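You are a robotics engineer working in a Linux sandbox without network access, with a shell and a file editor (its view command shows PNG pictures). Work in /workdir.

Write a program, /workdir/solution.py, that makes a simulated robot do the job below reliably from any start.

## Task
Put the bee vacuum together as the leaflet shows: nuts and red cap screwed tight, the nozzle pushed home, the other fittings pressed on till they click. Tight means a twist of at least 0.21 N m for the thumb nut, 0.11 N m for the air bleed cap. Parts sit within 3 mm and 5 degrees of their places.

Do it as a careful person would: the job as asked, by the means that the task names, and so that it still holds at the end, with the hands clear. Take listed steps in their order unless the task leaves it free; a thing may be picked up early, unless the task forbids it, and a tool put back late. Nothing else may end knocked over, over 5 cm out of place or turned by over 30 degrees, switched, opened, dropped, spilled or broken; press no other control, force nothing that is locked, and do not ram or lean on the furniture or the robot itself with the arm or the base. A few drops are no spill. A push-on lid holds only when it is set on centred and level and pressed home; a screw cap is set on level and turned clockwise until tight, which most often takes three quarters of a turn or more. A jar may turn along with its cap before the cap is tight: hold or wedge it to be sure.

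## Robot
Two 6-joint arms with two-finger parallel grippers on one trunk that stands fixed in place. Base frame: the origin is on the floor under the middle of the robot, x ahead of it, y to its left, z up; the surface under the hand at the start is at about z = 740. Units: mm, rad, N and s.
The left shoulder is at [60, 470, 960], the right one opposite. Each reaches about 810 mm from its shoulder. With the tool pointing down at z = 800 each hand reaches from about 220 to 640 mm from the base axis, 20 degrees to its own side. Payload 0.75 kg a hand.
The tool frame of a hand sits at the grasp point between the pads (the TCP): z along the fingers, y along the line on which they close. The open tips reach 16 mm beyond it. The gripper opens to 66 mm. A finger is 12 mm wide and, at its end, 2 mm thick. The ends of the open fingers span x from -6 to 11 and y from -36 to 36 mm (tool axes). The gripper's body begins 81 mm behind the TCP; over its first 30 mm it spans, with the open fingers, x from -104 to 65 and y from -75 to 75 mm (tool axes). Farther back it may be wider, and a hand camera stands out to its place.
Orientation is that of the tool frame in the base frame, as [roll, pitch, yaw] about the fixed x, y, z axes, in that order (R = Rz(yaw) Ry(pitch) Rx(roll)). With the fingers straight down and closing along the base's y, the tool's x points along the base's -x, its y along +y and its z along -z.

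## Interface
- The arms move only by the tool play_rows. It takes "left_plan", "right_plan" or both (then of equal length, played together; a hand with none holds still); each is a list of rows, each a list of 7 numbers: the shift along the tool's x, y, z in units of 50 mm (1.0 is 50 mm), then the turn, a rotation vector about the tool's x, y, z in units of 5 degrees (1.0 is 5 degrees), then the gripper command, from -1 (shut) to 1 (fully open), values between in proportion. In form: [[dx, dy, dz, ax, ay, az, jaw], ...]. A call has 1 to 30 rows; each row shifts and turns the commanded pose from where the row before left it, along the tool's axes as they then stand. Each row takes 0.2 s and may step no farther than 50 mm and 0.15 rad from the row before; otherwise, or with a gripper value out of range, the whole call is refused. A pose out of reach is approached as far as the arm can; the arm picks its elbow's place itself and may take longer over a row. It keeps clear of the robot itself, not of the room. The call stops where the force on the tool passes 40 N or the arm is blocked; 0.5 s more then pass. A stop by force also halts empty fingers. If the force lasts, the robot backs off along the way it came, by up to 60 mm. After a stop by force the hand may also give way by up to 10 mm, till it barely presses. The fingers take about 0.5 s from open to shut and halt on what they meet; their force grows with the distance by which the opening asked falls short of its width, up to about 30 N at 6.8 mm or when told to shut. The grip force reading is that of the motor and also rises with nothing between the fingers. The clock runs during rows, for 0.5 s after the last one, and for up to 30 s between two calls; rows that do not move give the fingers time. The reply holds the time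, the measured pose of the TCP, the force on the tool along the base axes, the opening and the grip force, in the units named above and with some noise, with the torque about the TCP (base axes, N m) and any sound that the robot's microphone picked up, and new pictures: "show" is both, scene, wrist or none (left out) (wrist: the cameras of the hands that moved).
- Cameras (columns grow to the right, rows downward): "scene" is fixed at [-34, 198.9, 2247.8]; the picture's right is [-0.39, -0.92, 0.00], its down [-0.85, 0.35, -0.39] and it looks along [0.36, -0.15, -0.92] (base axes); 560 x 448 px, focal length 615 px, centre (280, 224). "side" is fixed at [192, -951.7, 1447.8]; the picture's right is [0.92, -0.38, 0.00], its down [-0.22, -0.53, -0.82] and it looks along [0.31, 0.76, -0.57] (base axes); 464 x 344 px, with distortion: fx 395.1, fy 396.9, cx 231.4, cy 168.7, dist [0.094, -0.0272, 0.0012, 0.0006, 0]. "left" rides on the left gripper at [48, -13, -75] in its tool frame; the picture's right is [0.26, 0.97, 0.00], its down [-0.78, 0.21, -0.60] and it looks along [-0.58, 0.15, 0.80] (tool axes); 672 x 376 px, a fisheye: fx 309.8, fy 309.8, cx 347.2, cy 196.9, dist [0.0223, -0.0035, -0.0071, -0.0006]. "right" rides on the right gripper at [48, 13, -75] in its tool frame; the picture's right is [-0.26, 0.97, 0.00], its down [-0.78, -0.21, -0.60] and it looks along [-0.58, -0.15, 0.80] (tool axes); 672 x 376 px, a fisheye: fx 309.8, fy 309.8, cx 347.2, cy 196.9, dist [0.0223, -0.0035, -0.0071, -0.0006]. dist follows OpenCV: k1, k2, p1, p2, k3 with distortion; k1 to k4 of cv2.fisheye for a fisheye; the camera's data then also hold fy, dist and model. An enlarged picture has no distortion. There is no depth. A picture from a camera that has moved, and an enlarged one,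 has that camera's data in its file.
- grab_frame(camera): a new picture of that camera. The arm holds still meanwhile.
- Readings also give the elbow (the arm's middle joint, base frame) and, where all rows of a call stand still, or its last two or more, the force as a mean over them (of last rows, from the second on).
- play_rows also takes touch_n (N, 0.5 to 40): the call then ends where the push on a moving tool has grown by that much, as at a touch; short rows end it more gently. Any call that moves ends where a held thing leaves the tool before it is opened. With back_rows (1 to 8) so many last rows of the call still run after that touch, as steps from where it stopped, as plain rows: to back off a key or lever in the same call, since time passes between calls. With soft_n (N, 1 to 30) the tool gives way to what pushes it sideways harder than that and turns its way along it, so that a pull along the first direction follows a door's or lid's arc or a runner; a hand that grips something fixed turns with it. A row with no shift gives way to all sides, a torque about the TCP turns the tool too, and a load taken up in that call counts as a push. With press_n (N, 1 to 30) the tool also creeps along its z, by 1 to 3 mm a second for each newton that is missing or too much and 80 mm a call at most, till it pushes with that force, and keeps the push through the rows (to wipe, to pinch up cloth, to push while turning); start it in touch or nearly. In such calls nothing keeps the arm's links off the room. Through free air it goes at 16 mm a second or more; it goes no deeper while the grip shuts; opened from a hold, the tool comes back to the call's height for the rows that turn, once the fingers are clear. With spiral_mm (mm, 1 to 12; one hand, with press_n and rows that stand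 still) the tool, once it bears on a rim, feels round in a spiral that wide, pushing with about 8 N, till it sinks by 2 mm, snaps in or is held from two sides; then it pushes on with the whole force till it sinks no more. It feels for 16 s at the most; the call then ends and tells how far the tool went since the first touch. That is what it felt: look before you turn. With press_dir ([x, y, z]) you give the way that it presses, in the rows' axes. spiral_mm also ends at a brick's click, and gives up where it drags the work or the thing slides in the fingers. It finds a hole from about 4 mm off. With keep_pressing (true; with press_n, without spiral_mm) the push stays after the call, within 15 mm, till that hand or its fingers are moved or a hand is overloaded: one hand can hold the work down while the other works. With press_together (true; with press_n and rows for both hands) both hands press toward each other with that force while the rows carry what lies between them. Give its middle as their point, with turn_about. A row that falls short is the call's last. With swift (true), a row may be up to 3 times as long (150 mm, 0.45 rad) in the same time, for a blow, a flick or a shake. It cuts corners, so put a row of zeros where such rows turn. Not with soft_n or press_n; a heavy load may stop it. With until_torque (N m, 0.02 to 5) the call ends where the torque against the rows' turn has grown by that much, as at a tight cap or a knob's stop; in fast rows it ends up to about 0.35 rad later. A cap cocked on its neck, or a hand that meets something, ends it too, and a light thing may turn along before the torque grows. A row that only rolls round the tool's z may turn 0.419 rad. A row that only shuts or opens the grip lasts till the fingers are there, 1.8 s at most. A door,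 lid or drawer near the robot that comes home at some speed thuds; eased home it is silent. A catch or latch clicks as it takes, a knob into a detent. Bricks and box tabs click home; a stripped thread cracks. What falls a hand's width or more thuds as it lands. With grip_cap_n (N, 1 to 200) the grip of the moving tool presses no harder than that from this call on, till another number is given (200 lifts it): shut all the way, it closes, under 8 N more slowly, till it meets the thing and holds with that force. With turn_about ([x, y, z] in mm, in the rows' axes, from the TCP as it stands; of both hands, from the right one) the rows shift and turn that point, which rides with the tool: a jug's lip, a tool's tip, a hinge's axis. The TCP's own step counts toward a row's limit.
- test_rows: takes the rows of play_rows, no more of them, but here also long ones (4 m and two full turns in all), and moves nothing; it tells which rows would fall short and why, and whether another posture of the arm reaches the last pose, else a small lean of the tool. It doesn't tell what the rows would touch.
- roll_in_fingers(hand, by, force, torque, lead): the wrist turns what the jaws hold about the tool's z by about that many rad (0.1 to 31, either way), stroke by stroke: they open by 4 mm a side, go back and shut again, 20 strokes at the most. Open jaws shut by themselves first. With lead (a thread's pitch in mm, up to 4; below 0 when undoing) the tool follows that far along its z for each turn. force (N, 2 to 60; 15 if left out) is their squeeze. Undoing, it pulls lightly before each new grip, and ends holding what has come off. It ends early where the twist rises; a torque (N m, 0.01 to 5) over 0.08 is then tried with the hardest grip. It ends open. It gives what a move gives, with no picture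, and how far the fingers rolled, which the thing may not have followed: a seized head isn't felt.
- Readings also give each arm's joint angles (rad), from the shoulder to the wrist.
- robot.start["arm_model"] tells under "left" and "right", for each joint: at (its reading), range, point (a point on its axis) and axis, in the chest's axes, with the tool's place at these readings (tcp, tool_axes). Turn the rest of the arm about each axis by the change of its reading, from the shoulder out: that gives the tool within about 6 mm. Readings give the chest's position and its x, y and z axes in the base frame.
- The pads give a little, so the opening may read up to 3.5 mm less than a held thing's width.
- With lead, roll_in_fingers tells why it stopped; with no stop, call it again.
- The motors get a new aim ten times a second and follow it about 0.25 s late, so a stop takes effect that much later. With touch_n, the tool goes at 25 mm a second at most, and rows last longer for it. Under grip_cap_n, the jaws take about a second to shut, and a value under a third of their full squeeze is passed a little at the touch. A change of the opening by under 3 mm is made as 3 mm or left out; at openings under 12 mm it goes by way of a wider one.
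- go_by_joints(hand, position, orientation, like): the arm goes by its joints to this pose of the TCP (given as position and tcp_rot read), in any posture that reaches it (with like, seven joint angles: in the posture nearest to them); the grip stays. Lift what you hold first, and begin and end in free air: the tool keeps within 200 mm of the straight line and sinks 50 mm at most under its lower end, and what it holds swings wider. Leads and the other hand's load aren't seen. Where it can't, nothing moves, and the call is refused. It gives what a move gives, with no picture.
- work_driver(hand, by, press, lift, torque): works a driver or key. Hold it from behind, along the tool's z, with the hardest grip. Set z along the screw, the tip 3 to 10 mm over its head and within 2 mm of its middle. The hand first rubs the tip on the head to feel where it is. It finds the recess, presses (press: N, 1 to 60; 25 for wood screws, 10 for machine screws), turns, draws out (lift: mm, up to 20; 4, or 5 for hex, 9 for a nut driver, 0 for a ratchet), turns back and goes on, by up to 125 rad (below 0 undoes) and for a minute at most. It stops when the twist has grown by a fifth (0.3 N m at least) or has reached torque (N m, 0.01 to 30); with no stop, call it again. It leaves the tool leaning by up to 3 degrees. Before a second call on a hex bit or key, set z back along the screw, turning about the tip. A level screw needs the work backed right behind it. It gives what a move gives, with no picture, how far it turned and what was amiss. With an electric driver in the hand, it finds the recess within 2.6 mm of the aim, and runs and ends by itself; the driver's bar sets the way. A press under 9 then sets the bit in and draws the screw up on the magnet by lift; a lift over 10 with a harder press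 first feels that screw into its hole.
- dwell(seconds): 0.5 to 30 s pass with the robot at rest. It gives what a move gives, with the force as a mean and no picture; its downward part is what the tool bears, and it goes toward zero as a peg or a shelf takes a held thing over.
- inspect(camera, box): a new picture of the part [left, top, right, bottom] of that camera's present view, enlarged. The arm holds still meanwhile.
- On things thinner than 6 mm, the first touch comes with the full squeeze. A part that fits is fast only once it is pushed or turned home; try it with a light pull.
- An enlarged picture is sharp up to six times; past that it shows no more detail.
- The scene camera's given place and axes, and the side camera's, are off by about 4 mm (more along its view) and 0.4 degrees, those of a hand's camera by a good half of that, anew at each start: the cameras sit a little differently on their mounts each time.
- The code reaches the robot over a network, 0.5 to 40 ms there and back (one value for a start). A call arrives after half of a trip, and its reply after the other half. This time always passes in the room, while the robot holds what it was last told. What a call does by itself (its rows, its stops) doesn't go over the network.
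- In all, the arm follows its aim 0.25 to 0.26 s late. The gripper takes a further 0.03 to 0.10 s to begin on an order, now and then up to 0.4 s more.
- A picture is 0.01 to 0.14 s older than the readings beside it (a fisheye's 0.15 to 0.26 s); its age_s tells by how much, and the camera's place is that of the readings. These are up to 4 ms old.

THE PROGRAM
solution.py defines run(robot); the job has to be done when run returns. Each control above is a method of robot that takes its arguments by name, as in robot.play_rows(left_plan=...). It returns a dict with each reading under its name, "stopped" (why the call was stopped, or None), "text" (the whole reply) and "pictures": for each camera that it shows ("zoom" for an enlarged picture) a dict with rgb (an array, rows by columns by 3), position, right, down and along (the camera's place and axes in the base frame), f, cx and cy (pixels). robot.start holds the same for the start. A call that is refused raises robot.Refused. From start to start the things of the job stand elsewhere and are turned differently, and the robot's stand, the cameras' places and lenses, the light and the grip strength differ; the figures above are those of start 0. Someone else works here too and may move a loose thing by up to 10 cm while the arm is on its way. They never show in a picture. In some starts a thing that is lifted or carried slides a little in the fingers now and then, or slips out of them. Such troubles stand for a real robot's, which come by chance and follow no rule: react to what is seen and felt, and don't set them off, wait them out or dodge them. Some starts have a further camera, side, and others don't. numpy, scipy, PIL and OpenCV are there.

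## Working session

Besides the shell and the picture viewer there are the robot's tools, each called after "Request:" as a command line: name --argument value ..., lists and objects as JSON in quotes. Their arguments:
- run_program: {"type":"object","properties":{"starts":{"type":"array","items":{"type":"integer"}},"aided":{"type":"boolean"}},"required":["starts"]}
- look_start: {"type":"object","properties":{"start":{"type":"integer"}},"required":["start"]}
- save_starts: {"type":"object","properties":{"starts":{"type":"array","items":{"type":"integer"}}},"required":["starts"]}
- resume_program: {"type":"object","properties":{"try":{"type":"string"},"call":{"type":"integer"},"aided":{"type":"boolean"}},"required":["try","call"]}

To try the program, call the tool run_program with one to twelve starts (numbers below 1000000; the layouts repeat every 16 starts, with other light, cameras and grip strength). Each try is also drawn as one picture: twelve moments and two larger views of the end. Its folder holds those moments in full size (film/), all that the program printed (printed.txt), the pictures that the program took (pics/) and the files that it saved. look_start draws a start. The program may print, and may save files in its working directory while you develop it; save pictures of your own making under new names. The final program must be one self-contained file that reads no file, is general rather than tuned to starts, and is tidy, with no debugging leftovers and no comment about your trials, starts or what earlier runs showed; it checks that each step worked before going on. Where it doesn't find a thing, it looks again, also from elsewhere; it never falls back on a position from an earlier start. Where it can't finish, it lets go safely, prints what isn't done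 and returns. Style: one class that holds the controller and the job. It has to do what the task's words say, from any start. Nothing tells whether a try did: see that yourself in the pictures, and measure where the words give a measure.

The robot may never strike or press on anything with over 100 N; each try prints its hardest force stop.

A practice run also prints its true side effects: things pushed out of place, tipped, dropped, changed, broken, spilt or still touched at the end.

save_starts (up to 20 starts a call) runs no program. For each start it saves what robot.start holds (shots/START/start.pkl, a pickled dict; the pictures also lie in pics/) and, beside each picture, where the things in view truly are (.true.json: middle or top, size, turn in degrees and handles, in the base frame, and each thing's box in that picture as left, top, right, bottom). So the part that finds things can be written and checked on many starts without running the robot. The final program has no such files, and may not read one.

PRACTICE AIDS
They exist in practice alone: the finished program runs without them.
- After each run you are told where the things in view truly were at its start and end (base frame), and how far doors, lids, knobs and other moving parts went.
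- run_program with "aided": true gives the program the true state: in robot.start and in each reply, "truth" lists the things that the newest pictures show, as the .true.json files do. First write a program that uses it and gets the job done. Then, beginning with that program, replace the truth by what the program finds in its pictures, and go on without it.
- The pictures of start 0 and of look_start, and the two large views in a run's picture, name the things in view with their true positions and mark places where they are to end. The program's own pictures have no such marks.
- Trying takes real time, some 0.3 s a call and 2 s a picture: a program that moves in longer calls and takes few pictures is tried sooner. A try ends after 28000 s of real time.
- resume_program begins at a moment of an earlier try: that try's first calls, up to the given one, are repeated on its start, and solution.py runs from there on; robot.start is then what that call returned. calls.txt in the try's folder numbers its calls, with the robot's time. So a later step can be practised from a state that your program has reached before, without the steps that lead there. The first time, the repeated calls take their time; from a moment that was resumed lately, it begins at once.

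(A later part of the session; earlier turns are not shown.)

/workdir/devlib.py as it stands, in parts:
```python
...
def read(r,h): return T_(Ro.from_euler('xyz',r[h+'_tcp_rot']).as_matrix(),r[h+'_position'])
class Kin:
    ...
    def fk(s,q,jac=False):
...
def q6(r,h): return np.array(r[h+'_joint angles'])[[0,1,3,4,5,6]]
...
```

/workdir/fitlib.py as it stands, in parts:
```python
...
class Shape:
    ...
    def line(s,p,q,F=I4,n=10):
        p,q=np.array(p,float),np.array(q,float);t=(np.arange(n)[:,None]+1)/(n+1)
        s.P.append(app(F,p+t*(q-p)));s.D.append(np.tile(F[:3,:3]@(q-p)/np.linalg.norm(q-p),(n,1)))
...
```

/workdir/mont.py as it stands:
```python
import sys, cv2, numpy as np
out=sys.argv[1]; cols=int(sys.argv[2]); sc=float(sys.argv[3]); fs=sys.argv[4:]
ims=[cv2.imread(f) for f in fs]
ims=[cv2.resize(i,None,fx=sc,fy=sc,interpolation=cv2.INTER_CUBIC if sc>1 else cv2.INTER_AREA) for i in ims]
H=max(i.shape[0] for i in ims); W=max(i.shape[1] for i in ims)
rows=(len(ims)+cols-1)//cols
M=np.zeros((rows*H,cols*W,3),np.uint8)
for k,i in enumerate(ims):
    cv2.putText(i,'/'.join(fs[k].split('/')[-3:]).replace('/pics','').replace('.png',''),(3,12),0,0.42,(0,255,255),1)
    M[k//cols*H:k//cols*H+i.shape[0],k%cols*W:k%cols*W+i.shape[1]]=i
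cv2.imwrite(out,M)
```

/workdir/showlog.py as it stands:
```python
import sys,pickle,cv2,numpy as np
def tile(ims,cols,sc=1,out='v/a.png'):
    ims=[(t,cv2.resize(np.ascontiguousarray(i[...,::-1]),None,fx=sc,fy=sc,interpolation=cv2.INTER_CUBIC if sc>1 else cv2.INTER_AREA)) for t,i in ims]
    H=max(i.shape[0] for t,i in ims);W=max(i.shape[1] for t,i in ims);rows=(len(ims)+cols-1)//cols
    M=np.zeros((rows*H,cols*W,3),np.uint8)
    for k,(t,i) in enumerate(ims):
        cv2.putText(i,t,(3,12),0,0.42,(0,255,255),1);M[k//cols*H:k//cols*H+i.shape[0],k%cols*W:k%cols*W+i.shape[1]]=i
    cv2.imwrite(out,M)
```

```bash
cd /workdir; ls runs/002_start0/pics runs/003_start0/pics | head -40; cat > laymap.py <<'E'
import json,glob,numpy as np,cv2
ims=[]
col={'vacuum can':(60,140,40),'mesh catch cage':(40,170,200),'seal ring':(40,80,230),'vacuum top plate':(170,170,170),'fan filter':(255,255,255),'suction nozzle':(230,120,30),'catch cage top':(0,220,255),'thumb nut':(0,200,255),'air bleed cap':(0,0,255),'fan motor':(90,90,90),'exhaust muffler':(255,80,0),'battery pack':(0,130,255),'inlet elbow':(220,255,255)}
for s in range(16):
    th={}
    for f in glob.glob(f'shots/{s}/pics/*.true.json'):
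        for t in json.load(open(f))['things']: th[(t['name'],tuple(t['centre']))]=t
    im=np.full((260,480,3),40,np.uint8);k=0.3
    P=lambda x,y:(int(240-y*k),int(258-x*k))
    for y in(470,-470):
        cv2.circle(im,P(60,y),int(600*k),(80,80,80),1);cv2.circle(im,P(60,y),4,(200,200,200),-1)
    for t in th.values():
        c=t['centre'];n=t['name'];r=max(t['size'][:2])/2;y=np.radians(t['yaw'])
        if n in('vacuum can','vacuum top plate'):
            c=[c[0]+13.5*np.sin(y),c[1]-13.5*np.cos(y)];r=83
            for a in(90,200,340): cv2.circle(im,P(c[0]+98*np.cos(y+np.radians(a)),c[1]+98*np.sin(y+np.radians(a))),4,col[n],-1)
            cv2.line(im,P(*c[:2]),P(c[0]+70*np.sin(y),c[1]-70*np.cos(y)),(0,0,255),1)
        if n=='suction nozzle': cv2.line(im,P(c[0]-45,c[1]),P(c[0]+45,c[1]),col[n],9);cv2.circle(im,P(c[0]+92,c[1]),4,(100,150,190),-1);continue
        if n=='inlet elbow': cv2.line(im,P(c[0]-40*np.sin(y),c[1]+40*np.cos(y)),P(c[0]+40*np.sin(y),c[1]-40*np.cos(y)),col[n],7);cv2.circle(im,P(c[0]-40*np.sin(y),c[1]+40*np.cos(y)),7,(0,255,0),1);continue
        cv2.circle(im,P(*c[:2]),int(r*k),col.get(n,(255,0,255)),1 if n in('seal ring','vacuum can','vacuum top plate','mesh catch cage') else -1)
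    cv2.putText(im,str(s)+' n=%d'%len(th),(3,14),0,.5,(0,255,255),1);ims.append(im)
cv2.imwrite('v/lay.png',np.vstack([np.hstack(ims[i:i+4]) for i in range(0,16,4)]))
E
python3 laymap.py
```

```text
runs/002_start0/pics:
000_left.json
000_left.png
000_right.json
000_right.png
000_scene.json
000_scene.png
000_side.json
000_side.png
001_zoom.json
001_zoom.png
002_zoom.json
002_zoom.png
003_zoom.json
003_zoom.png
004_zoom.json
004_zoom.png
005_zoom.json
005_zoom.png
006_zoom.json
006_zoom.png
007_zoom.json
007_zoom.png
008_zoom.json
008_zoom.png
009_zoom.json
009_zoom.png
010_zoom.json
010_zoom.png
011_zoom.json
011_zoom.png

runs/003_start0/pics:
000_left.json
000_left.png
000_right.json
000_right.png
000_scene.json
000_scene.png
000_side.json
```

View /workdir/v/lay.png

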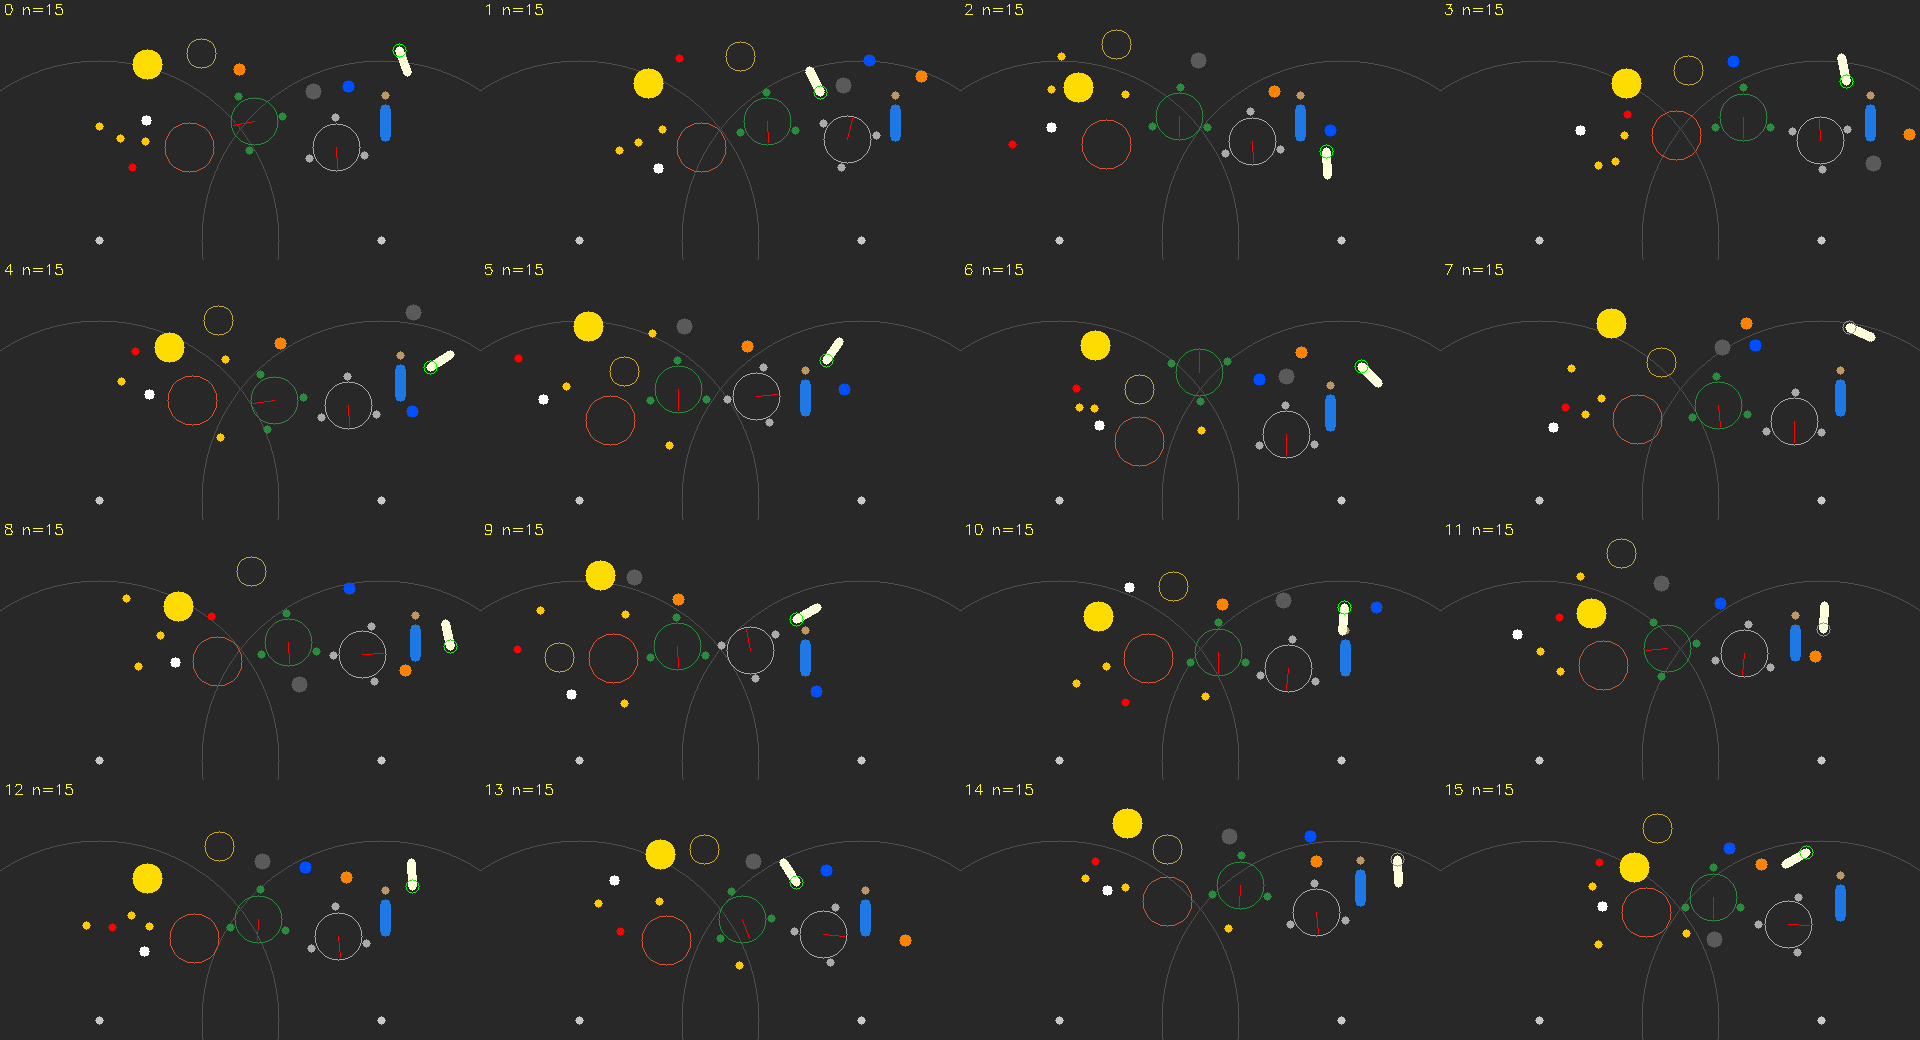

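```bash
cd /workdir; python3 mont.py v/a.png 4 0.8 runs/002_start0/pics/0{01,02,03,04,05,06,07,08,09,10,11}_zoom.png
```

```text
(no output)
```

View /workdir/v/a.png

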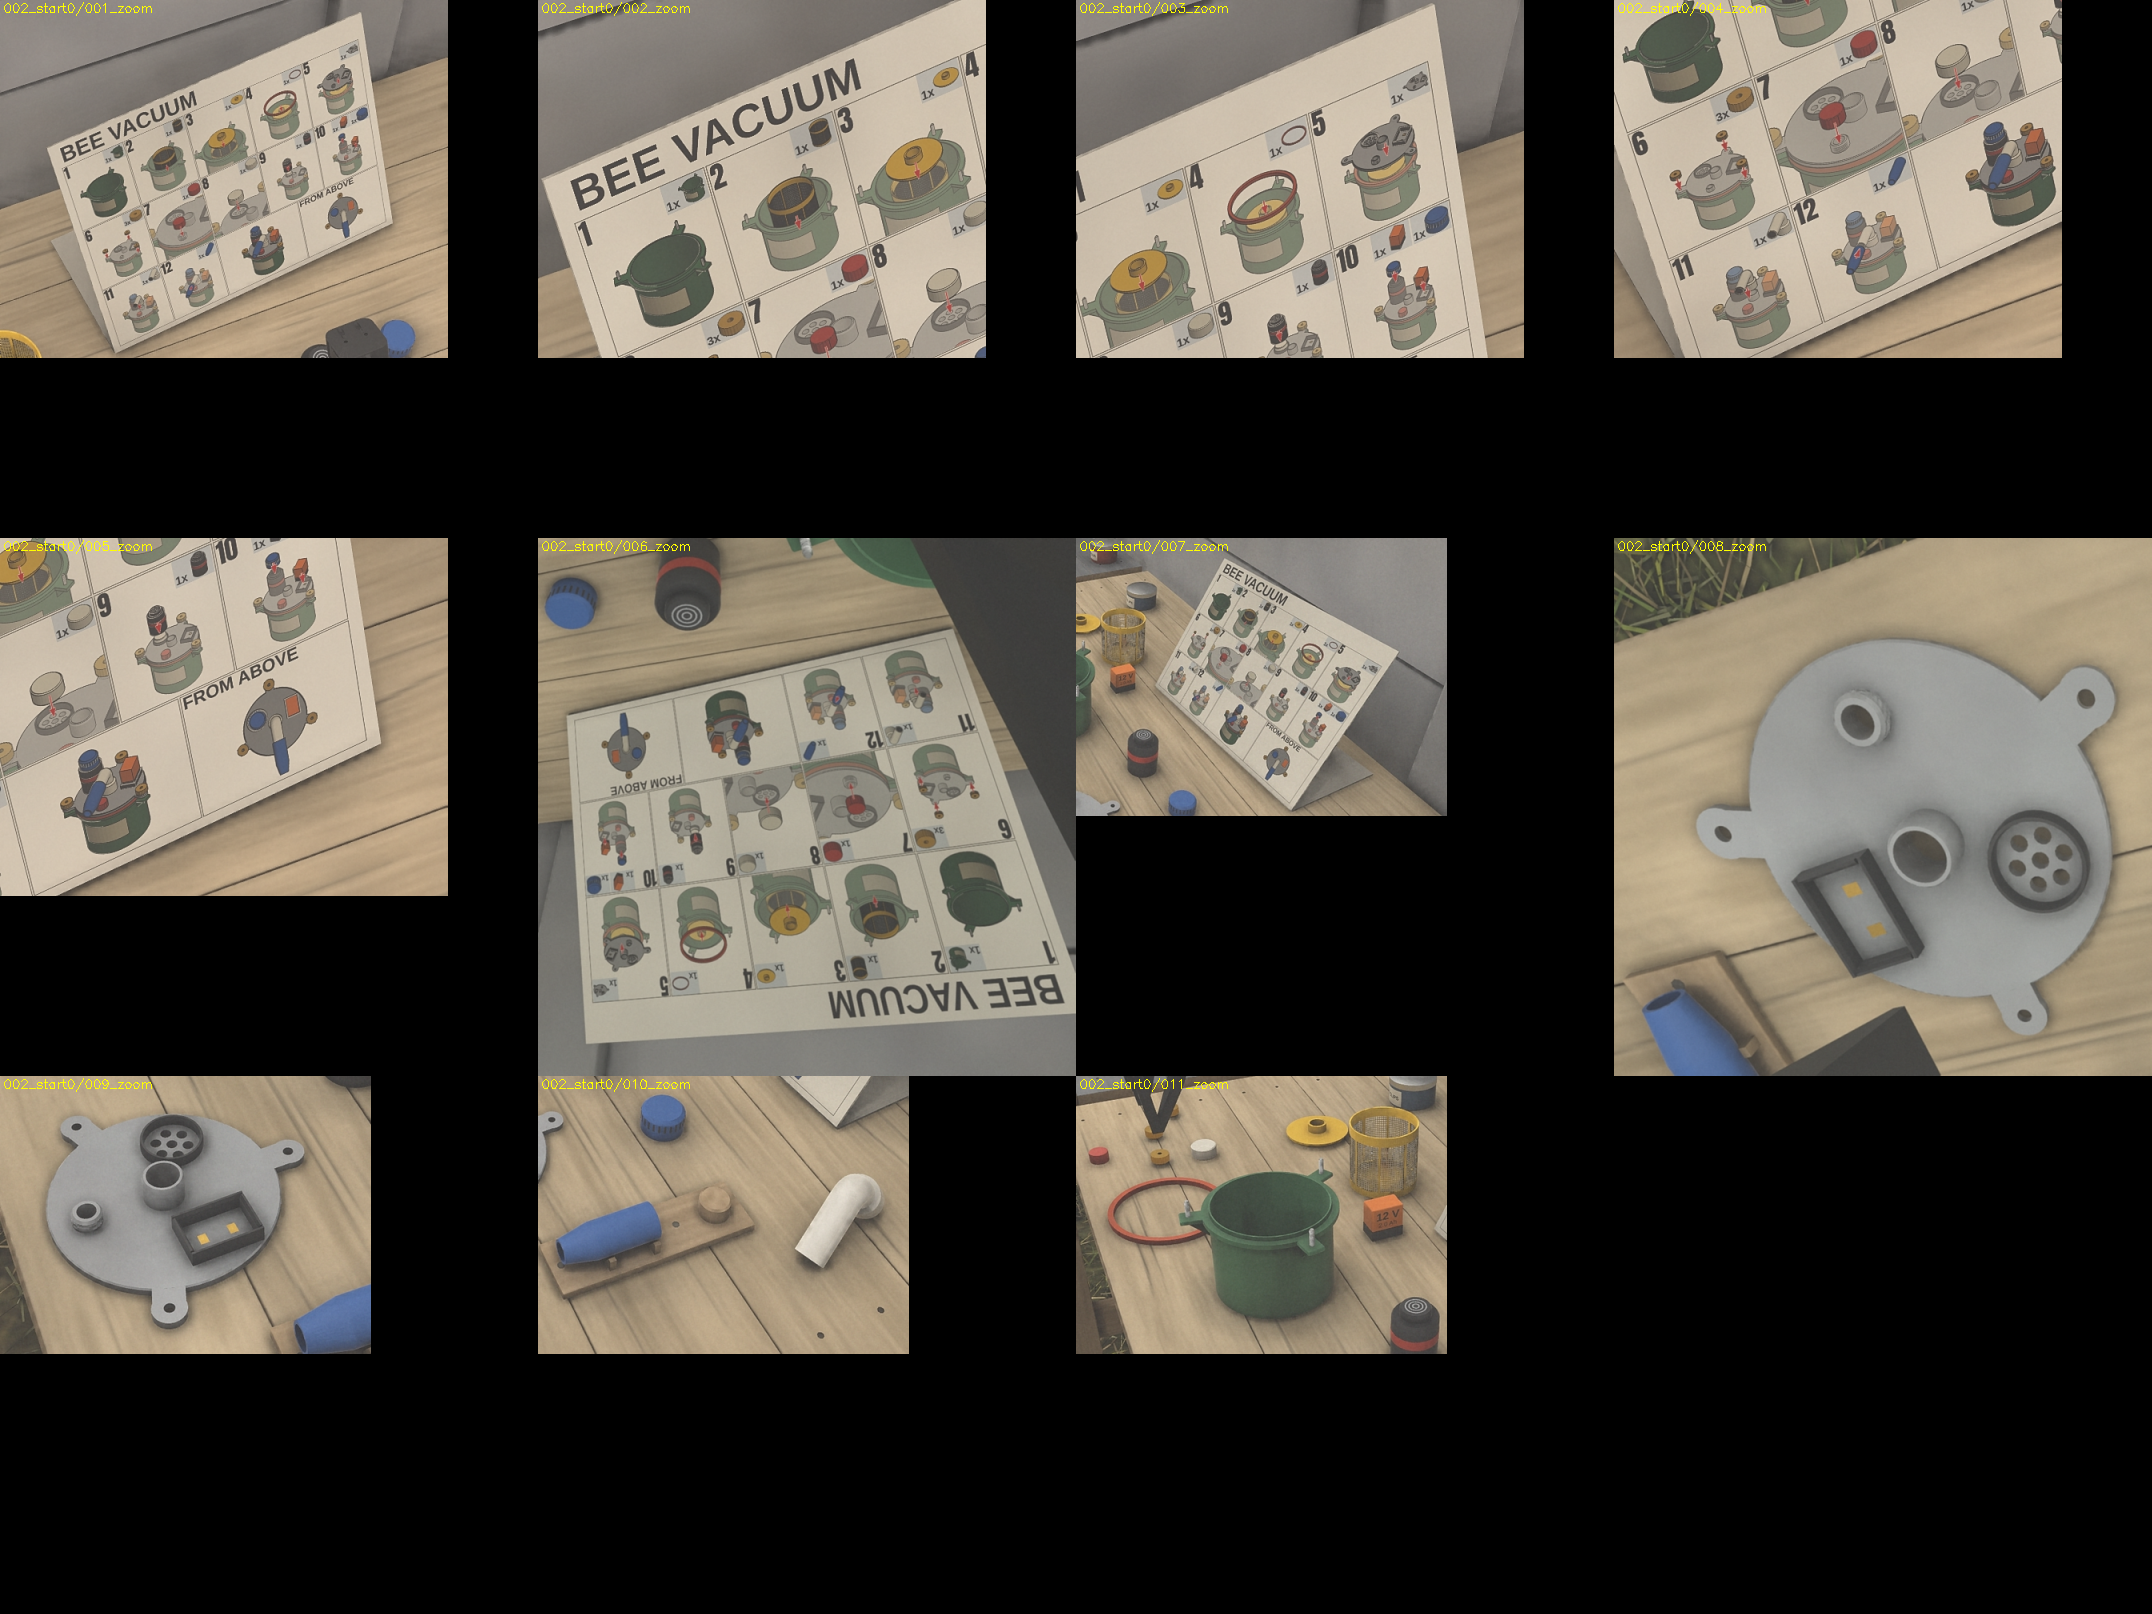

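```bash
cd /workdir; python3 - <<'E'
import pickle,numpy as np
from devlib import *
np.set_printoptions(precision=4,suppress=True,linewidth=170)
s=pickle.load(open('shots/0/start.pkl','rb'))
print([k for k in s])
for h in('left','right'):
    m=s['arm_model'][h];print(h,{k:v for k,v in m.items()})
    K=Kin(m);T,J=K.fk(np.zeros(6),True);print(T);print(J[3:].T)
print({k:v for k,v in s['pictures']['left'].items() if k!='rgb'})
for i in range(16):
    s=pickle.load(open(f'shots/{i}/start.pkl','rb'));K=Kin(s['arm_model']['right']);print(i,s['chest position'],K.fk(np.zeros(6))[:3,3],(K.fk(q6(s,'right'))[:3,3]-s['right_position']), s['arm_model']['right']['point'][0])
E
cat an_err2.py
```

```text
['stopped', 'text', 'clock', 'left_position', 'left_tcp_rot', 'left_ft_force', 'left_wrist_torque', 'left_width', 'left_grip_force', 'left_joint angles', 'left_elbow', 'right_position', 'right_tcp_rot', 'right_ft_force', 'right_wrist_torque', 'right_width', 'right_grip_force', 'right_joint angles', 'right_elbow', 'chest position', 'chest axes', 'pictures', 'arm_model']
left {'at': [0.91787, 0.34016, 0.0, 1.19991, -0.0007, 1.6174, 0.91316], 'range': [[-3.05433, 3.05433], [-1.81514, 1.22173], [0.0, 0.0], [0.03491, 3.10669], [-3.05433, 3.05433], [-1.8326, 2.19911], [-3.05433, 3.05433]], 'point': [[60.0, 470.0, -48.0], [60.0, 470.0, 0.0], [60.0, 470.0, 0.0], [154.9, 345.9, 262.9], [276.4, 187.1, 269.1], [337.1, 107.7, 272.1], [336.1, 109.1, 167.4]], 'axis': [[0.0, 0.0, -1.0], [0.7943, 0.6075, 0.0], [0.0, 0.0, 0.0], [0.7943, 0.6075, 0.0], [-0.6072, 0.794, -0.0306], [0.7943, 0.6075, 0.0007], [0.0092, -0.0132, 0.9999]], 'slides': [False, False, False, False, False, False, False], 'tcp': [335.3, 110.3, 72.4], 'tool_axes': [[-1.0, 0.0039, 0.0084], [0.004, 0.9999, 0.0132], [-0.0084, 0.0132, -0.9999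]]}
[[   1.        0.0008   -0.0006  119.5807]
 [  -0.0008    1.        0.      469.9289]
 [   0.0006   -0.        1.     1759.7189]
 [   0.        0.        0.        1.    ]]
[[ 0.      0.     -1.    ]
 [ 0.      1.      0.    ]
 [ 0.      1.      0.    ]
 [-0.0001  0.0001 -1.    ]
 [ 0.      1.      0.    ]
 [-0.0002  0.     -1.    ]]
right {'at': [0.88034, 0.13404, 0.0, 1.35856, -0.00157, 1.66435, 0.87493], 'range': [[-3.05433, 3.05433], [-1.81514, 1.22173], [0.0, 0.0], [0.03491, 3.10669], [-3.05433, 3.05433], [-1.8326, 2.19911], [-3.05433, 3.05433]], 'point': [[60.0, -470.0, -48.0], [60.0, -470.0, 0.0], [60.0, -470.0, 0.0], [123.1, -393.6, 289.4], [250.1, -239.9, 305.0], [313.6, -163.0, 312.8], [312.7, -164.3, 208.1]], 'axis': [[0.0, 0.0, 1.0], [-0.771, 0.6368, 0.0], [0.0, 0.0, 0.0], [-0.771, 0.6368, 0.0], [0.6349, 0.7687, 0.0781], [-0.7709, 0.6369, -0.0015], [-0.0086, -0.0128, -0.9999]], 'slides': [False, False, False, False, False, False, False], 'tcp': [311.9, -165.6, 113.1], 'tool_axes': [[-1.0, -0.0045, 0.0079], [-0.0046, 0.9999, -0.0128], [-0.0078, -0.0128, -0.9999]]}
[[   1.       -0.001    -0.0008  119.5114]
 [   0.001     1.       -0.0001 -470.0901]
 [   0.0008    0.0001    1.     1759.794 ]
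 [   0.        0.        0.        1.    ]]
[[ 0.      0.      1.    ]
 [-0.0001  1.      0.    ]
 [-0.0001  1.      0.    ]
 [ 0.      0.      1.    ]
 [-0.0002  1.      0.    ]
 [-0.     -0.      1.    ]]
{'position': array([ 288.1,   97.9, 1107. ]), 'right': array([-0.2519,  0.9677,  0.0137]), 'down': array([0.7812, 0.195 , 0.593 ]), 'along': array([ 0.5712,  0.1601, -0.8051]), 'f': 309.8, 'cx': 347.2, 'cy': 196.9, 'fy': 309.8, 'dist': array([ 0.0223, -0.0035, -0.0071, -0.0006]), 'model': 'fisheye', 'age_s': 0.194}
0 [0.1, 0.0, 959.9] [ 119.5114 -470.0901 1759.794 ] [ 0.1467 -0.2676  0.2837] [60.0, -470.0, -48.0]
1 [-0.0, -0.1, 959.9] [ 119.4689 -470.0537 1759.892 ] [ 0.1554 -0.3855  0.0423] [60.0, -470.0, -48.1]
2 [-0.1, -0.1, 960.0] [ 119.4536 -469.9806 1759.775 ] [-0.23    0.2561  0.2425] [60.0, -470.0, -48.1]
3 [0.3, 0.1, 960.0] [ 119.4686 -469.9499 1759.7847] [ 0.0646  0.17   -0.0295] [60.0, -470.0, -48.0]
4 [-0.1, -0.1, 960.1] [ 119.4495 -469.9718 1759.6641] [-0.1828  0.0516 -0.2586] [60.0, -470.0, -48.0]
5 [0.1, -0.1, 960.0] [ 119.4952 -470.0047 1759.843 ] [ 0.036  -0.1346 -0.1689] [60.0, -470.0, -48.1]
6 [0.1, 0.1, 960.0] [ 119.3938 -469.9649 1759.7934] [0.3239 0.0397 0.2214] [60.0, -470.0, -48.0]
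7 [-0.1, 0.1, 960.0] [ 119.4256 -469.9597 1759.9159] [ 0.2395 -0.5807  0.2224] [60.0, -470.0, -48.1]
8 [-0.1, 0.1, 960.1] [ 119.5533 -469.9795 1759.8011] [ 0.4495 -0.254   0.6443] [60.0, -470.0, -48.1]
9 [0.0, -0.1, 960.1] [ 119.4908 -469.9975 1759.8218] [ 0.1556 -0.0445 -0.089 ] [60.0, -470.0, -48.1]
10 [-0.1, 0.2, 960.0] [ 119.3903 -469.9638 1759.7317] [-0.2174  0.0647 -0.4307] [60.0, -470.0, -48.1]
11 [0.1, -0.0, 959.8] [ 119.6635 -469.9887 1759.6637] [-0.2291 -0.0513 -0.0836] [60.0, -470.0, -48.1]
12 [0.1, 0.1, 960.0] [ 119.4657 -469.9803 1759.6932] [-0.3554 -0.0139  0.0359] [60.0, -470.0, -48.1]
13 [-0.1, 0.1, 960.1] [ 119.6566 -470.0051 1759.7671] [ 0.2093 -0.1406  0.4347] [60.0, -470.0, -48.0]
14 [0.1, 0.1, 959.9] [ 119.5001 -470.0585 1759.7322] [ 0.3554 -0.5891  0.0705] [60.0, -470.0, -48.0]
15 [0.1, 0.0, 960.2] [ 119.3932 -470.0034 1759.7815] [-0.016  -0.2533 -0.2036] [60.0, -470.0, -48.0]
from fitlib import *; from devlib import *
from scipy.optimize import least_squares
np.set_printoptions(precision=2,suppress=True,linewidth=170)
def X(v): return T_(rv(v[3:]),v[:3])
for s in(0,7,12,20):
    D=pickle.load(open(f'err{s}.pkl','rb'));am=pickle.load(open(f'runs/005_start{s}/log.pkl','rb'))[2];K=Kin(am['right'])
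    c=np.mean([d[2][:3,3] for d in D],0);c[2]=740
    def res(x,mode):
        out=[]
        for q,Tr,Tt,qt,qc,M in D:
            Wd=at(*c)@at(x[12],x[13],0,x[14])@at(*-c)
            if mode==0: P=K.fk(q+x[:6])
            elif mode==1: P=T_(rv(x[3:6])@Tr[:3,:3],Tr[:3,3]+x[:3]*100)
            elif mode==2: P=K.fk(q+x[:6]+x[15:21]*(qc-q))
            E=inv(P@X(x[6:12]))@Wd@Tt
            out.append(np.r_[E[:3,3],np.degrees(lg(E[:3,:3]))*3])
        return np.r_[np.ravel(out),x[12:14]/0.7*.3,np.degrees(x[14])/0.3*.3,x[15:]*.01]
    for mode in(0,1,2):
        r=least_squares(res,np.zeros(21),args=(mode,));R=r.fun[:6*len(D)].reshape(-1,6);R[:,3:]/=3
        print(s,mode,'dq',np.degrees(r.x[:6]),'mount',r.x[6:9],np.degrees(r.x[9:12]),'obj',r.x[12:14],'rms',R.std(0),r.x[15:] if mode==2 else '')
```

```bash
cd /workdir; mkdir -p src; cat > src/a_geometry.py <<'E'
"""Assembles the bee vacuum with two arms. Lengths are in mm, angles in rad, poses are 4 x 4 matrices."""
from types import SimpleNamespace as Record

import cv2
import numpy as np
from scipy.optimize import least_squares
from scipy.spatial.transform import Rotation

DEG = np.pi / 180
TABLE = 740.0
HANDS = ('left', 'right')
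SIDE = {'left': 1, 'right': -1}
OTHER = {'left': 'right', 'right': 'left'}


# ---------------------------------------------------------------- geometry

def pose(rotation=None, position=(0, 0, 0)):
    result = np.eye(4)
    if rotation is not None:
        result[:3, :3] = rotation
    result[:3, 3] = position
    return result


def inv(T):
    return pose(T[:3, :3].T, -T[:3, :3].T @ T[:3, 3])


def rot(x=0.0, y=0.0, z=0.0):
    return cv2.Rodrigues(np.array([x, y, z], float))[0]


def rotvec(rotation):
    return Rotation.from_matrix(rotation).as_rotvec()


def at(x=0.0, y=0.0, z=0.0, yaw=0.0):
    return pose(rot(z=yaw), (x, y, z))


def step(vector):
    """The pose given by a shift and a rotation vector."""
    return pose(rot(*vector[3:]), vector[:3])


def gap(A, B):
    """Shift and rotation vector that lead from pose A to pose B, in A's axes."""
    return np.r_[A[:3, :3].T @ (B[:3, 3] - A[:3, 3]), rotvec(A[:3, :3].T @ B[:3, :3])]


def apply(T, points):
    return np.asarray(points, float) @ T[:3, :3].T + T[:3, 3]


def norm(vector):
    return float(np.linalg.norm(vector))


def wrap(angle):
    return (angle + np.pi) % (2 * np.pi) - np.pi


def yaw_of(T):
    return np.arctan2(T[1, 0] - T[0, 1], T[0, 0] + T[1, 1])


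def lean_of(T):
    return np.arccos(np.clip(T[2, 2], -1, 1))


def raised(T, height):
    return at(z=height) @ T


def upright(T, z=None):
    return at(T[0, 3], T[1, 3], T[2, 3] if z is None else z, yaw_of(T))


def down(heading=0.0, tilt=0.0):
    """Tool axes with the fingers down, the camera looking along heading, the tips leaning that way by tilt."""
    return rot(z=heading) @ rot(y=np.pi - tilt)


# ---------------------------------------------------------------- the arms

UPPER_ARM = np.array([59.5, 0, 300.0])
FOREARM = 300.0
WRIST_TO_TCP = 199.8
JOINT_LOW = np.array([-3.05, -1.81, 0.33, -1.9, 0.2, -3.05])
JOINT_HIGH = np.array([3.05, 1.22, 3.1, 1.9, 2.19, 3.05])


def shoulder(hand):
    return np.array([60.0, 470.0 * SIDE[hand], 960.0])


def chain(hand, q):
    """Tool pose at the joint angles q, with each joint's axis and a point on it."""
    waist = rot(z=q[0])
    elbow = shoulder(hand) + waist @ rot(y=q[1]) @ UPPER_ARM
    forearm = waist @ rot(y=q[1] + q[2])
    wrist = elbow + FOREARM * forearm[:, 2]
    rolled = forearm @ rot(z=q[3])
    tool = rolled @ rot(y=q[4]) @ rot(z=q[5])
    axes = np.array([waist[:, 2], waist[:, 1], waist[:, 1], forearm[:, 2], rolled[:, 1], tool[:, 2]])
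    points = np.array([shoulder(hand), shoulder(hand), elbow, wrist, wrist, wrist])
    return pose(tool, wrist + WRIST_TO_TCP * tool[:, 2]), axes, points


def forward(hand, q):
    return chain(hand, q)[0]


def levers(hand, q, behind=0.0):
    """Shift of a point of the tool's axis per rad of each joint."""
    T, axes, points = chain(hand, q)
    return np.cross(axes, T[:3, 3] - behind * T[:3, 2] - points)


def joints(hand, T):
    """Joint angles for a tool pose, elbow up; a pose out of reach gives a straight arm."""
    wrist = T[:3, 3] - WRIST_TO_TCP * T[:3, 2] - shoulder(hand)
    upper, offset = norm(UPPER_ARM), np.arctan2(UPPER_ARM[0], UPPER_ARM[2])
    bend = np.arccos(np.clip((wrist @ wrist - upper ** 2 - FOREARM ** 2) / (2 * upper * FOREARM), -1, 1))
    waist = np.arctan2(wrist[1], wrist[0])
    lift = (np.arctan2(np.hypot(*wrist[:2]), wrist[2]) - offset
            - np.arctan2(FOREARM * np.sin(bend), upper + FOREARM * np.cos(bend)))
    R = (rot(z=waist) @ rot(y=lift + bend + offset)).T @ T[:3, :3]
    return np.array([waist, lift, bend + offset, np.arctan2(R[1, 2], R[0, 2]), np.arccos(np.clip(R[2, 2], -1, 1)),
                     np.arctan2(R[2, 1], -R[2, 0])])
E
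python3 - <<'E'
import pickle,sys
exec(open('/workdir/src/a_geometry.py').read())
np.set_printoptions(precision=3,suppress=True,linewidth=170)
def rd(r,h): return pose(Rotation.from_euler('xyz',r[h+'_tcp_rot']).as_matrix(),r[h+'_position'])
for s in (0,7):
    log,tr,_=pickle.load(open(f'/workdir/runs/005_start{s}/log.pkl','rb'))
    print(log[0].keys())
    D=pickle.load(open(f'/workdir/err{s}.pkl','rb'))
    E=[];TAU=[];G=[]
    for l,d in zip(log,D):
        r=l['r'];T=rd(r,'right');q=joints('right',T)
        Tq,ax,pt=chain('right',q)
        tau=levers('right',q)@np.array(r['right_ft_force'])/1000+ax@np.array(r['right_wrist_torque'])
        if norm(d[0]-q)>0.01: continue
        E.append((d[4]-q)/DEG);TAU.append(tau);G.append(levers('right',q,110)[:,2]/400)
    print(q,r['right_joint angles'],gap(T,Tq),len(E))
    E,TAU,G=map(np.array,(E,TAU,G))
    for j in range(6):
        A=np.c_[TAU[:,j],G[:,j],np.ones(len(E))];c=np.linalg.lstsq(A,E[:,j],rcond=None)[0];print(j,c,'rms',(A@c-E[:,j]).std().round(3),'sd e',E[:,j].std().round(3),'tau sd',TAU[:,j].std().round(2),'mean',TAU[:,j].mean().round(2))
E
```

```text
dict_keys(['tag', 'pic', 'r', 'truth', 'cmd'])
[ 0.646 -0.199  2.133 -0.005  1.229  0.676] [0.644, -0.197, 0.0, 2.131, -0.005, 1.23, 0.672] [ 0.  0.  0. -0. -0. -0.] 34
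0 [-0.317  0.     0.009] rms 0.135 sd e 0.144 tau sd 0.15 mean -0.0
1 [ 0.337 -2.438 -2.831] rms 0.428 sd e 0.484 tau sd 0.2 mean 0.1
2 [-0.422 -1.501 -1.481] rms 0.153 sd e 0.357 tau sd 0.75 mean 0.01
3 [0.176 4.448 0.041] rms 0.118 sd e 0.146 tau sd 0.08 mean -0.01
4 [ 0.013  3.706 -0.01 ] rms 0.15 sd e 0.165 tau sd 0.44 mean -0.04
5 [-4.233  0.    -0.112] rms 0.227 sd e 0.247 tau sd 0.02 mean 0.0
dict_keys(['tag', 'pic', 'r', 'truth', 'cmd'])
[ 0.293 -0.193  2.077 -0.001  1.274 -0.157] [0.293, -0.194, 0.0, 2.077, 0.0, 1.274, -0.159] [ 0.  0.  0.  0. -0. -0.] 34
0 [-0.124  0.    -0.006] rms 0.127 sd e 0.128 tau sd 0.13 mean 0.01
1 [-0.009 -2.342 -2.212] rms 0.364 sd e 0.392 tau sd 0.18 mean 0.09
2 [-0.475  0.925  0.212] rms 0.145 sd e 0.318 tau sd 0.61 mean -0.01
3 [0.382 2.668 0.01 ] rms 0.098 sd e 0.116 tau sd 0.08 mean -0.0
4 [-0.105  3.539 -0.016] rms 0.213 sd e 0.224 tau sd 0.34 mean -0.05
5 [-5.267  0.    -0.066] rms 0.257 sd e 0.277 tau sd 0.02 mean 0.0
```

```bash
cd /workdir; cat > solution.py <<'E'
import pickle
exec(open('/workdir/src/a_geometry.py').read())
def rd(r,h): return pose(Rotation.from_euler('xyz',r[h+'_tcp_rot']).as_matrix(),r[h+'_position'])
def run(robot):
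    log=[];cmd={};pics=[]
    def keep(tag,h,r): log.append((tag,h,cmd[h].copy(),{k:v for k,v in r.items() if k not in('pictures','truth')}))
    def gbj(h,T):
        cmd[h]=T;r=robot.go_by_joints(hand=h,position=T[:3,3].tolist(),orientation=Rotation.from_matrix(T[:3,:3]).as_euler('xyz').tolist());keep('gbj',h,r);return r
    def rows(tag,h,Ts,jaw=-1,**k):
        P=[]
        for T in Ts: g=gap(cmd[h],T);P.append([*(g[:3]/50),*(g[3:]/(5*DEG)),jaw]);cmd[h]=T
        r=robot.play_rows(**{h+'_plan':np.array(P).tolist()},**k);keep(tag,h,r);return r
    gbj('left',pose(down(0.3),[300,560,1050]));gbj('right',pose(down(-0.3),[300,-560,1050]))
    for yaw in(0,1.57):
        gbj('right',pose(down(yaw+0.4),[450,-330,950]))
        for cam,box in(('side',None),('scene',None)):
            c=robot.start['pictures'][cam];d=np.array([450,-330,1040])-c['position'];z=d@c['along'];u=c['cx']+c['f']*(d@c['right'])/z;v=c['cy']+c['f']*(d@c['down'])/z;k=c['f']*170/z
            pics.append((cam,robot.inspect(camera=cam,box=[int(max(0,x)) for x in(u-k,v-k,u+k,v+k)])['pictures']['zoom'],cmd['right'].copy()))
    gbj('right',pose(down(0)@rot(y=-1.5),[450,-300,1000]));pics.append(('s',robot.grab_frame(camera='side')['pictures']['side'],cmd['right'].copy()))
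    gbj('right',pose(down(-0.3),[300,-560,1050]))
    for h,P,tilt in(('right',(450,-640),0),('left',(600,520),0),('left',(367,169),0.5)):
        az=np.arctan2(*(np.array(P)-shoulder(h)[:2])[::-1]);T=pose(down(az,tilt),[*P,900]);gbj(h,raised(T,80));gbj(h,T);q0=joints(h,T)
        amp=np.array([.6,1.6,1.0,.6,.7,.8])*DEG*np.array([1,1,-1,1,1,1])
        for a in list(np.linspace(0,1,9))+list(np.linspace(1,-1,17)[1:])+list(np.linspace(-1,1,17)[1:])+[.5,0,0]:
            rows('tri',h,[forward(h,q0+a*amp)])
        for _ in range(2): keep('dwell',h,robot.dwell(seconds=8))
        rows('down',h,[raised(T,-z) for z in np.linspace(0,110,8)])
        z=110
        for i in range(45):
            z+=2.5;r=rows('press',h,[raised(T,-z)]*3)
            if r['stopped'] or r[h+'_ft_force'][2]>32: break
        for i in range(14):
            z-=2.5;r=rows('back',h,[raised(T,-z)]*3)
        rows('up',h,[raised(T,-zz) for zz in np.linspace(z,-100,10)])
    pickle.dump((log,pics),open('log.pkl','wb'))
E
```

```text
(no output)
```

Request:
run_program --starts '[0]' --aided true

```text
start 0: the program ran to its end; ended at 296 s after 256 calls; force stops 2, the hardest at 43 N; side effects: none; picture: runs/007_start0/film.png
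truly, at the start (base frame, mm): vacuum can middle [457.0, -60.0, 808.0], turned -169.0 degrees; mesh catch cage middle [682.0, 128.0, 790.0], turned 149.0 degrees; seal ring middle [367.0, 169.0, 744.0], turned -90.0 degrees; vacuum top plate middle [383.0, -322.0, 753.0], turned -87.0 degrees; fan filter middle [457.0, 313.0, 749.0], turned 53.0 degrees; suction nozzle middle [450.0, -484.0, 765.0], turned -90.0 degrees; catch cage top middle [644.0, 307.0, 751.0], turned 71.0 degrees; thumb nut middle [388.0, 314.0, 748.0], turned 174.0 degrees; thumb nut middle [397.0, 400.0, 748.0], turned 158.0 degrees; thumb nut middle [439.0, 467.0, 748.0], turned 8.0 degrees; air bleed cap middle [302.0, 358.0, 748.0], turned 124.0 degrees; fan motor middle [556.0, -244.0, 777.0], turned -42.0 degrees; exhaust muffler middle [572.0, -363.0, 753.0], turned -143.0 degrees; battery pack middle [627.0, 3.0, 765.0], turned 91.0 degrees; inlet elbow middle [656.0, -545.0, 761.0], turned -68.0 degrees
truly, at the end (base frame, mm): vacuum can middle [457.0, -60.0, 808.0], turned -169.0 degrees; mesh catch cage middle [682.0, 128.0, 790.0], turned 149.0 degrees; seal ring middle [367.0, 169.0, 744.0], turned -90.0 degrees; vacuum top plate middle [383.0, -322.0, 753.0], turned -87.0 degrees; fan filter middle [457.0, 313.0, 749.0], turned 53.0 degrees; suction nozzle middle [450.0, -484.0, 765.0], turned -90.0 degrees; catch cage top middle [644.0, 307.0, 751.0], turned 71.0 degrees; thumb nut middle [388.0, 314.0, 748.0], turned 174.0 degrees; thumb nut middle [397.0, 400.0, 748.0], turned 158.0 degrees; thumb nut middle [439.0, 467.0, 748.0], turned 8.0 degrees; air bleed cap middle [302.0, 358.0, 748.0], turned 124.0 degrees; fan motor middle [556.0, -244.0, 777.0], turned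 -42.0 degrees; exhaust muffler middle [572.0, -363.0, 753.0], turned -143.0 degrees; battery pack middle [627.0, 3.0, 765.0], turned 91.0 degrees; inlet elbow middle [656.0, -545.0, 761.0], turned -68.0 degrees; honeycomb pack middle [400.0, -1010.0, 753.0], turned -86.0 degrees
```

```bash
cd /workdir; cat > an7.py <<'E'
import pickle
exec(open('/workdir/src/a_geometry.py').read())
from showlog import tile
np.set_printoptions(precision=2,suppress=True,linewidth=170)
def rd(r,h): return pose(Rotation.from_euler('xyz',r[h+'_tcp_rot']).as_matrix(),r[h+'_position'])
log,pics=pickle.load(open('runs/007_start0/log.pkl','rb'))
try:
    import matplotlib;matplotlib.use('Agg');import matplotlib.pyplot as plt;HAVE=1
except ImportError: HAVE=0
print('mpl',HAVE)
segs=[];
for l in log:
    if l[0]=='tri' and (not segs or segs[-1][-1][0]=='up'): segs.append([])
    if segs and l[0]!='gbj': segs[-1].append(l)
im=np.full((3*260,6*260,3),255,np.uint8)
for k,S in enumerate(segs):
    h=S[0][1];t=[l for l in S if l[0] in('tri','dwell')]
    qc=np.array([joints(h,l[2]) for l in t])/DEG;qm=np.array([joints(h,rd(l[3],h)) for l in t])/DEG
    for j in range(6):
        P=np.c_[130+260*j+(qc[:,j]-qc[0,j])*70,130+260*k+np.clip((qc[:,j]-qm[:,j]+(0.7 if j==1 else 0.4 if j==2 else 0))*-110,-128,128)].astype(np.int32)
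        cv2.line(im,(260*j,130+260*k),(260*j+255,130+260*k),(200,200,200));cv2.polylines(im,[P],False,(200,0,0));[cv2.circle(im,tuple(map(int,p)),2,(0,0,255) if i>=len(P)-2 else (0,0,0),-1) for i,p in enumerate(P)]
    e=qc-qm;print(h,'G',levers(h,qc[0]*DEG,110)[:,2]/400,'emax',e.max(0),'emin',e.min(0),'creep',qm[-1]-qm[-3])
    for l in S:
        if l[0] in('press','back') and (k==1):
            r=l[3];T=rd(r,h)
            if T[2,3]<775: print(l[0],'cmd z %.1f'%l[2][2,3],'pos-cmd',T[:3,3]-l[2][:3,3],'z %.1f'%T[2,3],'F',r.get(h+'_mean force'),'e',(joints(h,l[2])-joints(h,T))/DEG,r['stopped'] or '')
cv2.imwrite('v/b.png',im)
tile([(c,p['rgb']) for c,p,T in pics],3,1.2)
E
python3 an7.py
```

```text
mpl 0
right G [-0.   -1.06 -0.68  0.    0.    0.  ] emax [0.2  0.07 0.13 0.35 0.41 0.32] emin [-0.37 -1.97 -0.99 -0.27 -0.31 -0.37] creep [-0.07 -0.38  0.27 -0.   -0.06 -0.06]
left G [ 0.   -1.36 -0.74 -0.   -0.   -0.  ] emax [ 0.24 -0.08  0.4   0.42  0.54  0.47] emin [-0.22 -2.44 -1.18 -0.47 -0.59 -0.4 ] creep [ 0.06 -0.46  0.4  -0.06 -0.28  0.07]
press cmd z 780.0 pos-cmd [-3.3 -0.2 -5.1] z 774.9 F [-0.87, 0.03, 0.62] e [-0.05 -0.48 -0.12  0.1  -0.32  0.04] 
press cmd z 777.5 pos-cmd [-2.6 -0.3 -4.3] z 773.2 F [0.95, 0.01, 1.08] e [-0.03 -0.3  -0.31  0.1   0.04  0.06] 
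press cmd z 775.0 pos-cmd [-3.2 -0.4 -4.8] z 770.2 F [-0.53, -0.44, 0.93] e [-0.02 -0.4  -0.23  0.1  -0.18  0.06] 
press cmd z 772.5 pos-cmd [-2.4 -0.2 -3. ] z 769.5 F [0.91, 0.21, 0.98] e [-0.04 -0.18 -0.28  0.1  -0.06  0.05] 
press cmd z 770.0 pos-cmd [-3.1 -0.5 -3.4] z 766.6 F [0.43, -0.25, 0.98] e [ 0.03 -0.15 -0.42 -0.02 -0.06  0.17] 
press cmd z 767.5 pos-cmd [-3.4 -0.3 -3.8] z 763.7 F [-0.12, -0.1, 1.1] e [ 0.01 -0.14 -0.53 -0.02  0.04  0.15] 
press cmd z 765.0 pos-cmd [-3.7 -0.4 -4.3] z 760.7 F [-0.54, 0.13, 0.63] e [-0.   -0.18 -0.57  0.03  0.06  0.11] 
press cmd z 762.5 pos-cmd [-4.  -0.4 -4.9] z 757.6 F [-0.63, -0.02, 1.34] e [-0.01 -0.27 -0.52  0.04 -0.02  0.1 ] 
press cmd z 760.0 pos-cmd [-4.4 -0.6 -3.9] z 756.1 F [-2.96, 0.02, 4.22] e [ 0.01 -0.16 -0.52  0.04 -0.24  0.12] 
press cmd z 757.5 pos-cmd [-4.3 -0.6 -1.5] z 756.0 F [-5.05, -0.07, 7.6] e [ 0.01  0.07 -0.48  0.04 -0.51  0.12] 
press cmd z 755.0 pos-cmd [-4.2 -0.6  0.8] z 755.8 F [-7.25, -0.34, 10.23] e [ 0.01  0.3  -0.44  0.04 -0.77  0.12] 
press cmd z 752.5 pos-cmd [-4.2 -0.5  3.1] z 755.6 F [-9.57, -0.61, 15.04] e [-0.    0.63 -0.62  0.04 -0.81  0.11] 
press cmd z 750.0 pos-cmd [-4.  -0.4  5.6] z 755.6 F [-13.09, -0.88, 19.64] e [-0.01  0.86 -0.55  0.04 -1.11  0.1 ] 
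press cmd z 747.5 pos-cmd [-3.9 -0.3  7.9] z 755.4 F [-15.79, -1.25, 23.09] e [-0.02  1.09 -0.52  0.04 -1.37  0.09] 
press cmd z 745.0 pos-cmd [-3.8 -0.3 10.3] z 755.3 F [-18.87, -1.37, 26.42] e [-0.02  1.34 -0.51  0.04 -1.63  0.09] 
press cmd z 742.5 pos-cmd [-3.7 -0.3 12.6] z 755.1 F [-21.99, -1.9, 29.28] e [-0.02  1.57 -0.5   0.04 -1.88  0.09] 
press cmd z 740.0 pos-cmd [-3.8 -0.5 16.4] z 756.4 F [-23.83, -1.66, 31.12] e [-0.02  1.94 -0.42  0.1  -2.43 -0.16] stopped in row 3 (left hand): the force on the tool passed its limit at 40 N (the readings are from after the stop); the commanded pose is now the measured one
back cmd z 742.5 pos-cmd [-4.9 -0.6 14.2] z 756.7 F [-2.63, -0.1, 0.22] e [-0.02  1.71 -0.43  0.1  -2.48 -0.05] 
back cmd z 745.0 pos-cmd [-5.2 -0.7 12. ] z 757.0 F [-1.29, -0.02, -0.3] e [-0.03  1.36 -0.19  0.16 -2.6  -0.09] 
back cmd z 747.5 pos-cmd [-6.  -0.6  9.7] z 757.2 F [-1.46, -0.16, -0.61] e [-0.03  1.05 -0.07  0.1  -2.7  -0.06] 
back cmd z 750.0 pos-cmd [-6.2 -0.6  7.5] z 757.5 F [-0.01, -0.03, -1.02] e [-0.03  0.85 -0.14  0.1  -2.43 -0.06] 
back cmd z 752.5 pos-cmd [-6.5 -0.5  5.3] z 757.8 F [2.54, 0.16, -1.47] e [-0.04  0.59 -0.07  0.1  -2.35 -0.07] 
back cmd z 755.0 pos-cmd [-7.7 -0.6  3.4] z 758.4 F [1.6, 0.21, -1.6] e [-0.05  0.38 -0.07  0.1  -2.49 -0.07] 
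back cmd z 757.5 pos-cmd [-8.5 -0.9  1.7] z 759.2 F [1.77, -0.05, -1.75] e [-0.02  0.2  -0.07  0.1  -2.53 -0.05] 
back cmd z 760.0 pos-cmd [-8.9 -0.8  0.7] z 760.7 F [0.05, 0.03, -1.75] e [-0.04  0.04  0.02  0.1  -2.64 -0.06] 
back cmd z 762.5 pos-cmd [-8.2 -0.7  2.2] z 764.7 F [1.37, 0.37, -2.26] e [-0.04  0.18  0.07  0.1  -2.66 -0.06] 
back cmd z 765.0 pos-cmd [-8.8 -0.6  1.1] z 766.1 F [0.76, -0.16, -1.66] e [-0.06  0.01  0.16  0.1  -2.81 -0.08] 
back cmd z 767.5 pos-cmd [-8.5 -0.8  1. ] z 768.5 F [0.32, 0.07, -2.04] e [-0.03 -0.06  0.28  0.1  -2.86 -0.06] 
back cmd z 770.0 pos-cmd [-7.8 -0.7  1.8] z 771.8 F [1.42, 0.28, -1.69] e [-0.04  0.05  0.25  0.1  -2.7  -0.06] 
back cmd z 772.5 pos-cmd [-8.1 -0.7  1.9] z 774.4 F [1.61, -0.02, -1.83] e [-0.04  0.12  0.13  0.1  -2.65 -0.06] 
left G [-0.   -0.94 -0.71  0.   -0.11  0.  ] emax [0.3  0.03 0.22 0.67 0.39 0.72] emin [-0.3  -1.7  -1.12 -0.52 -0.5  -1.03] creep [-0.05 -0.34  0.27 -0.07 -0.16  0.12]
```

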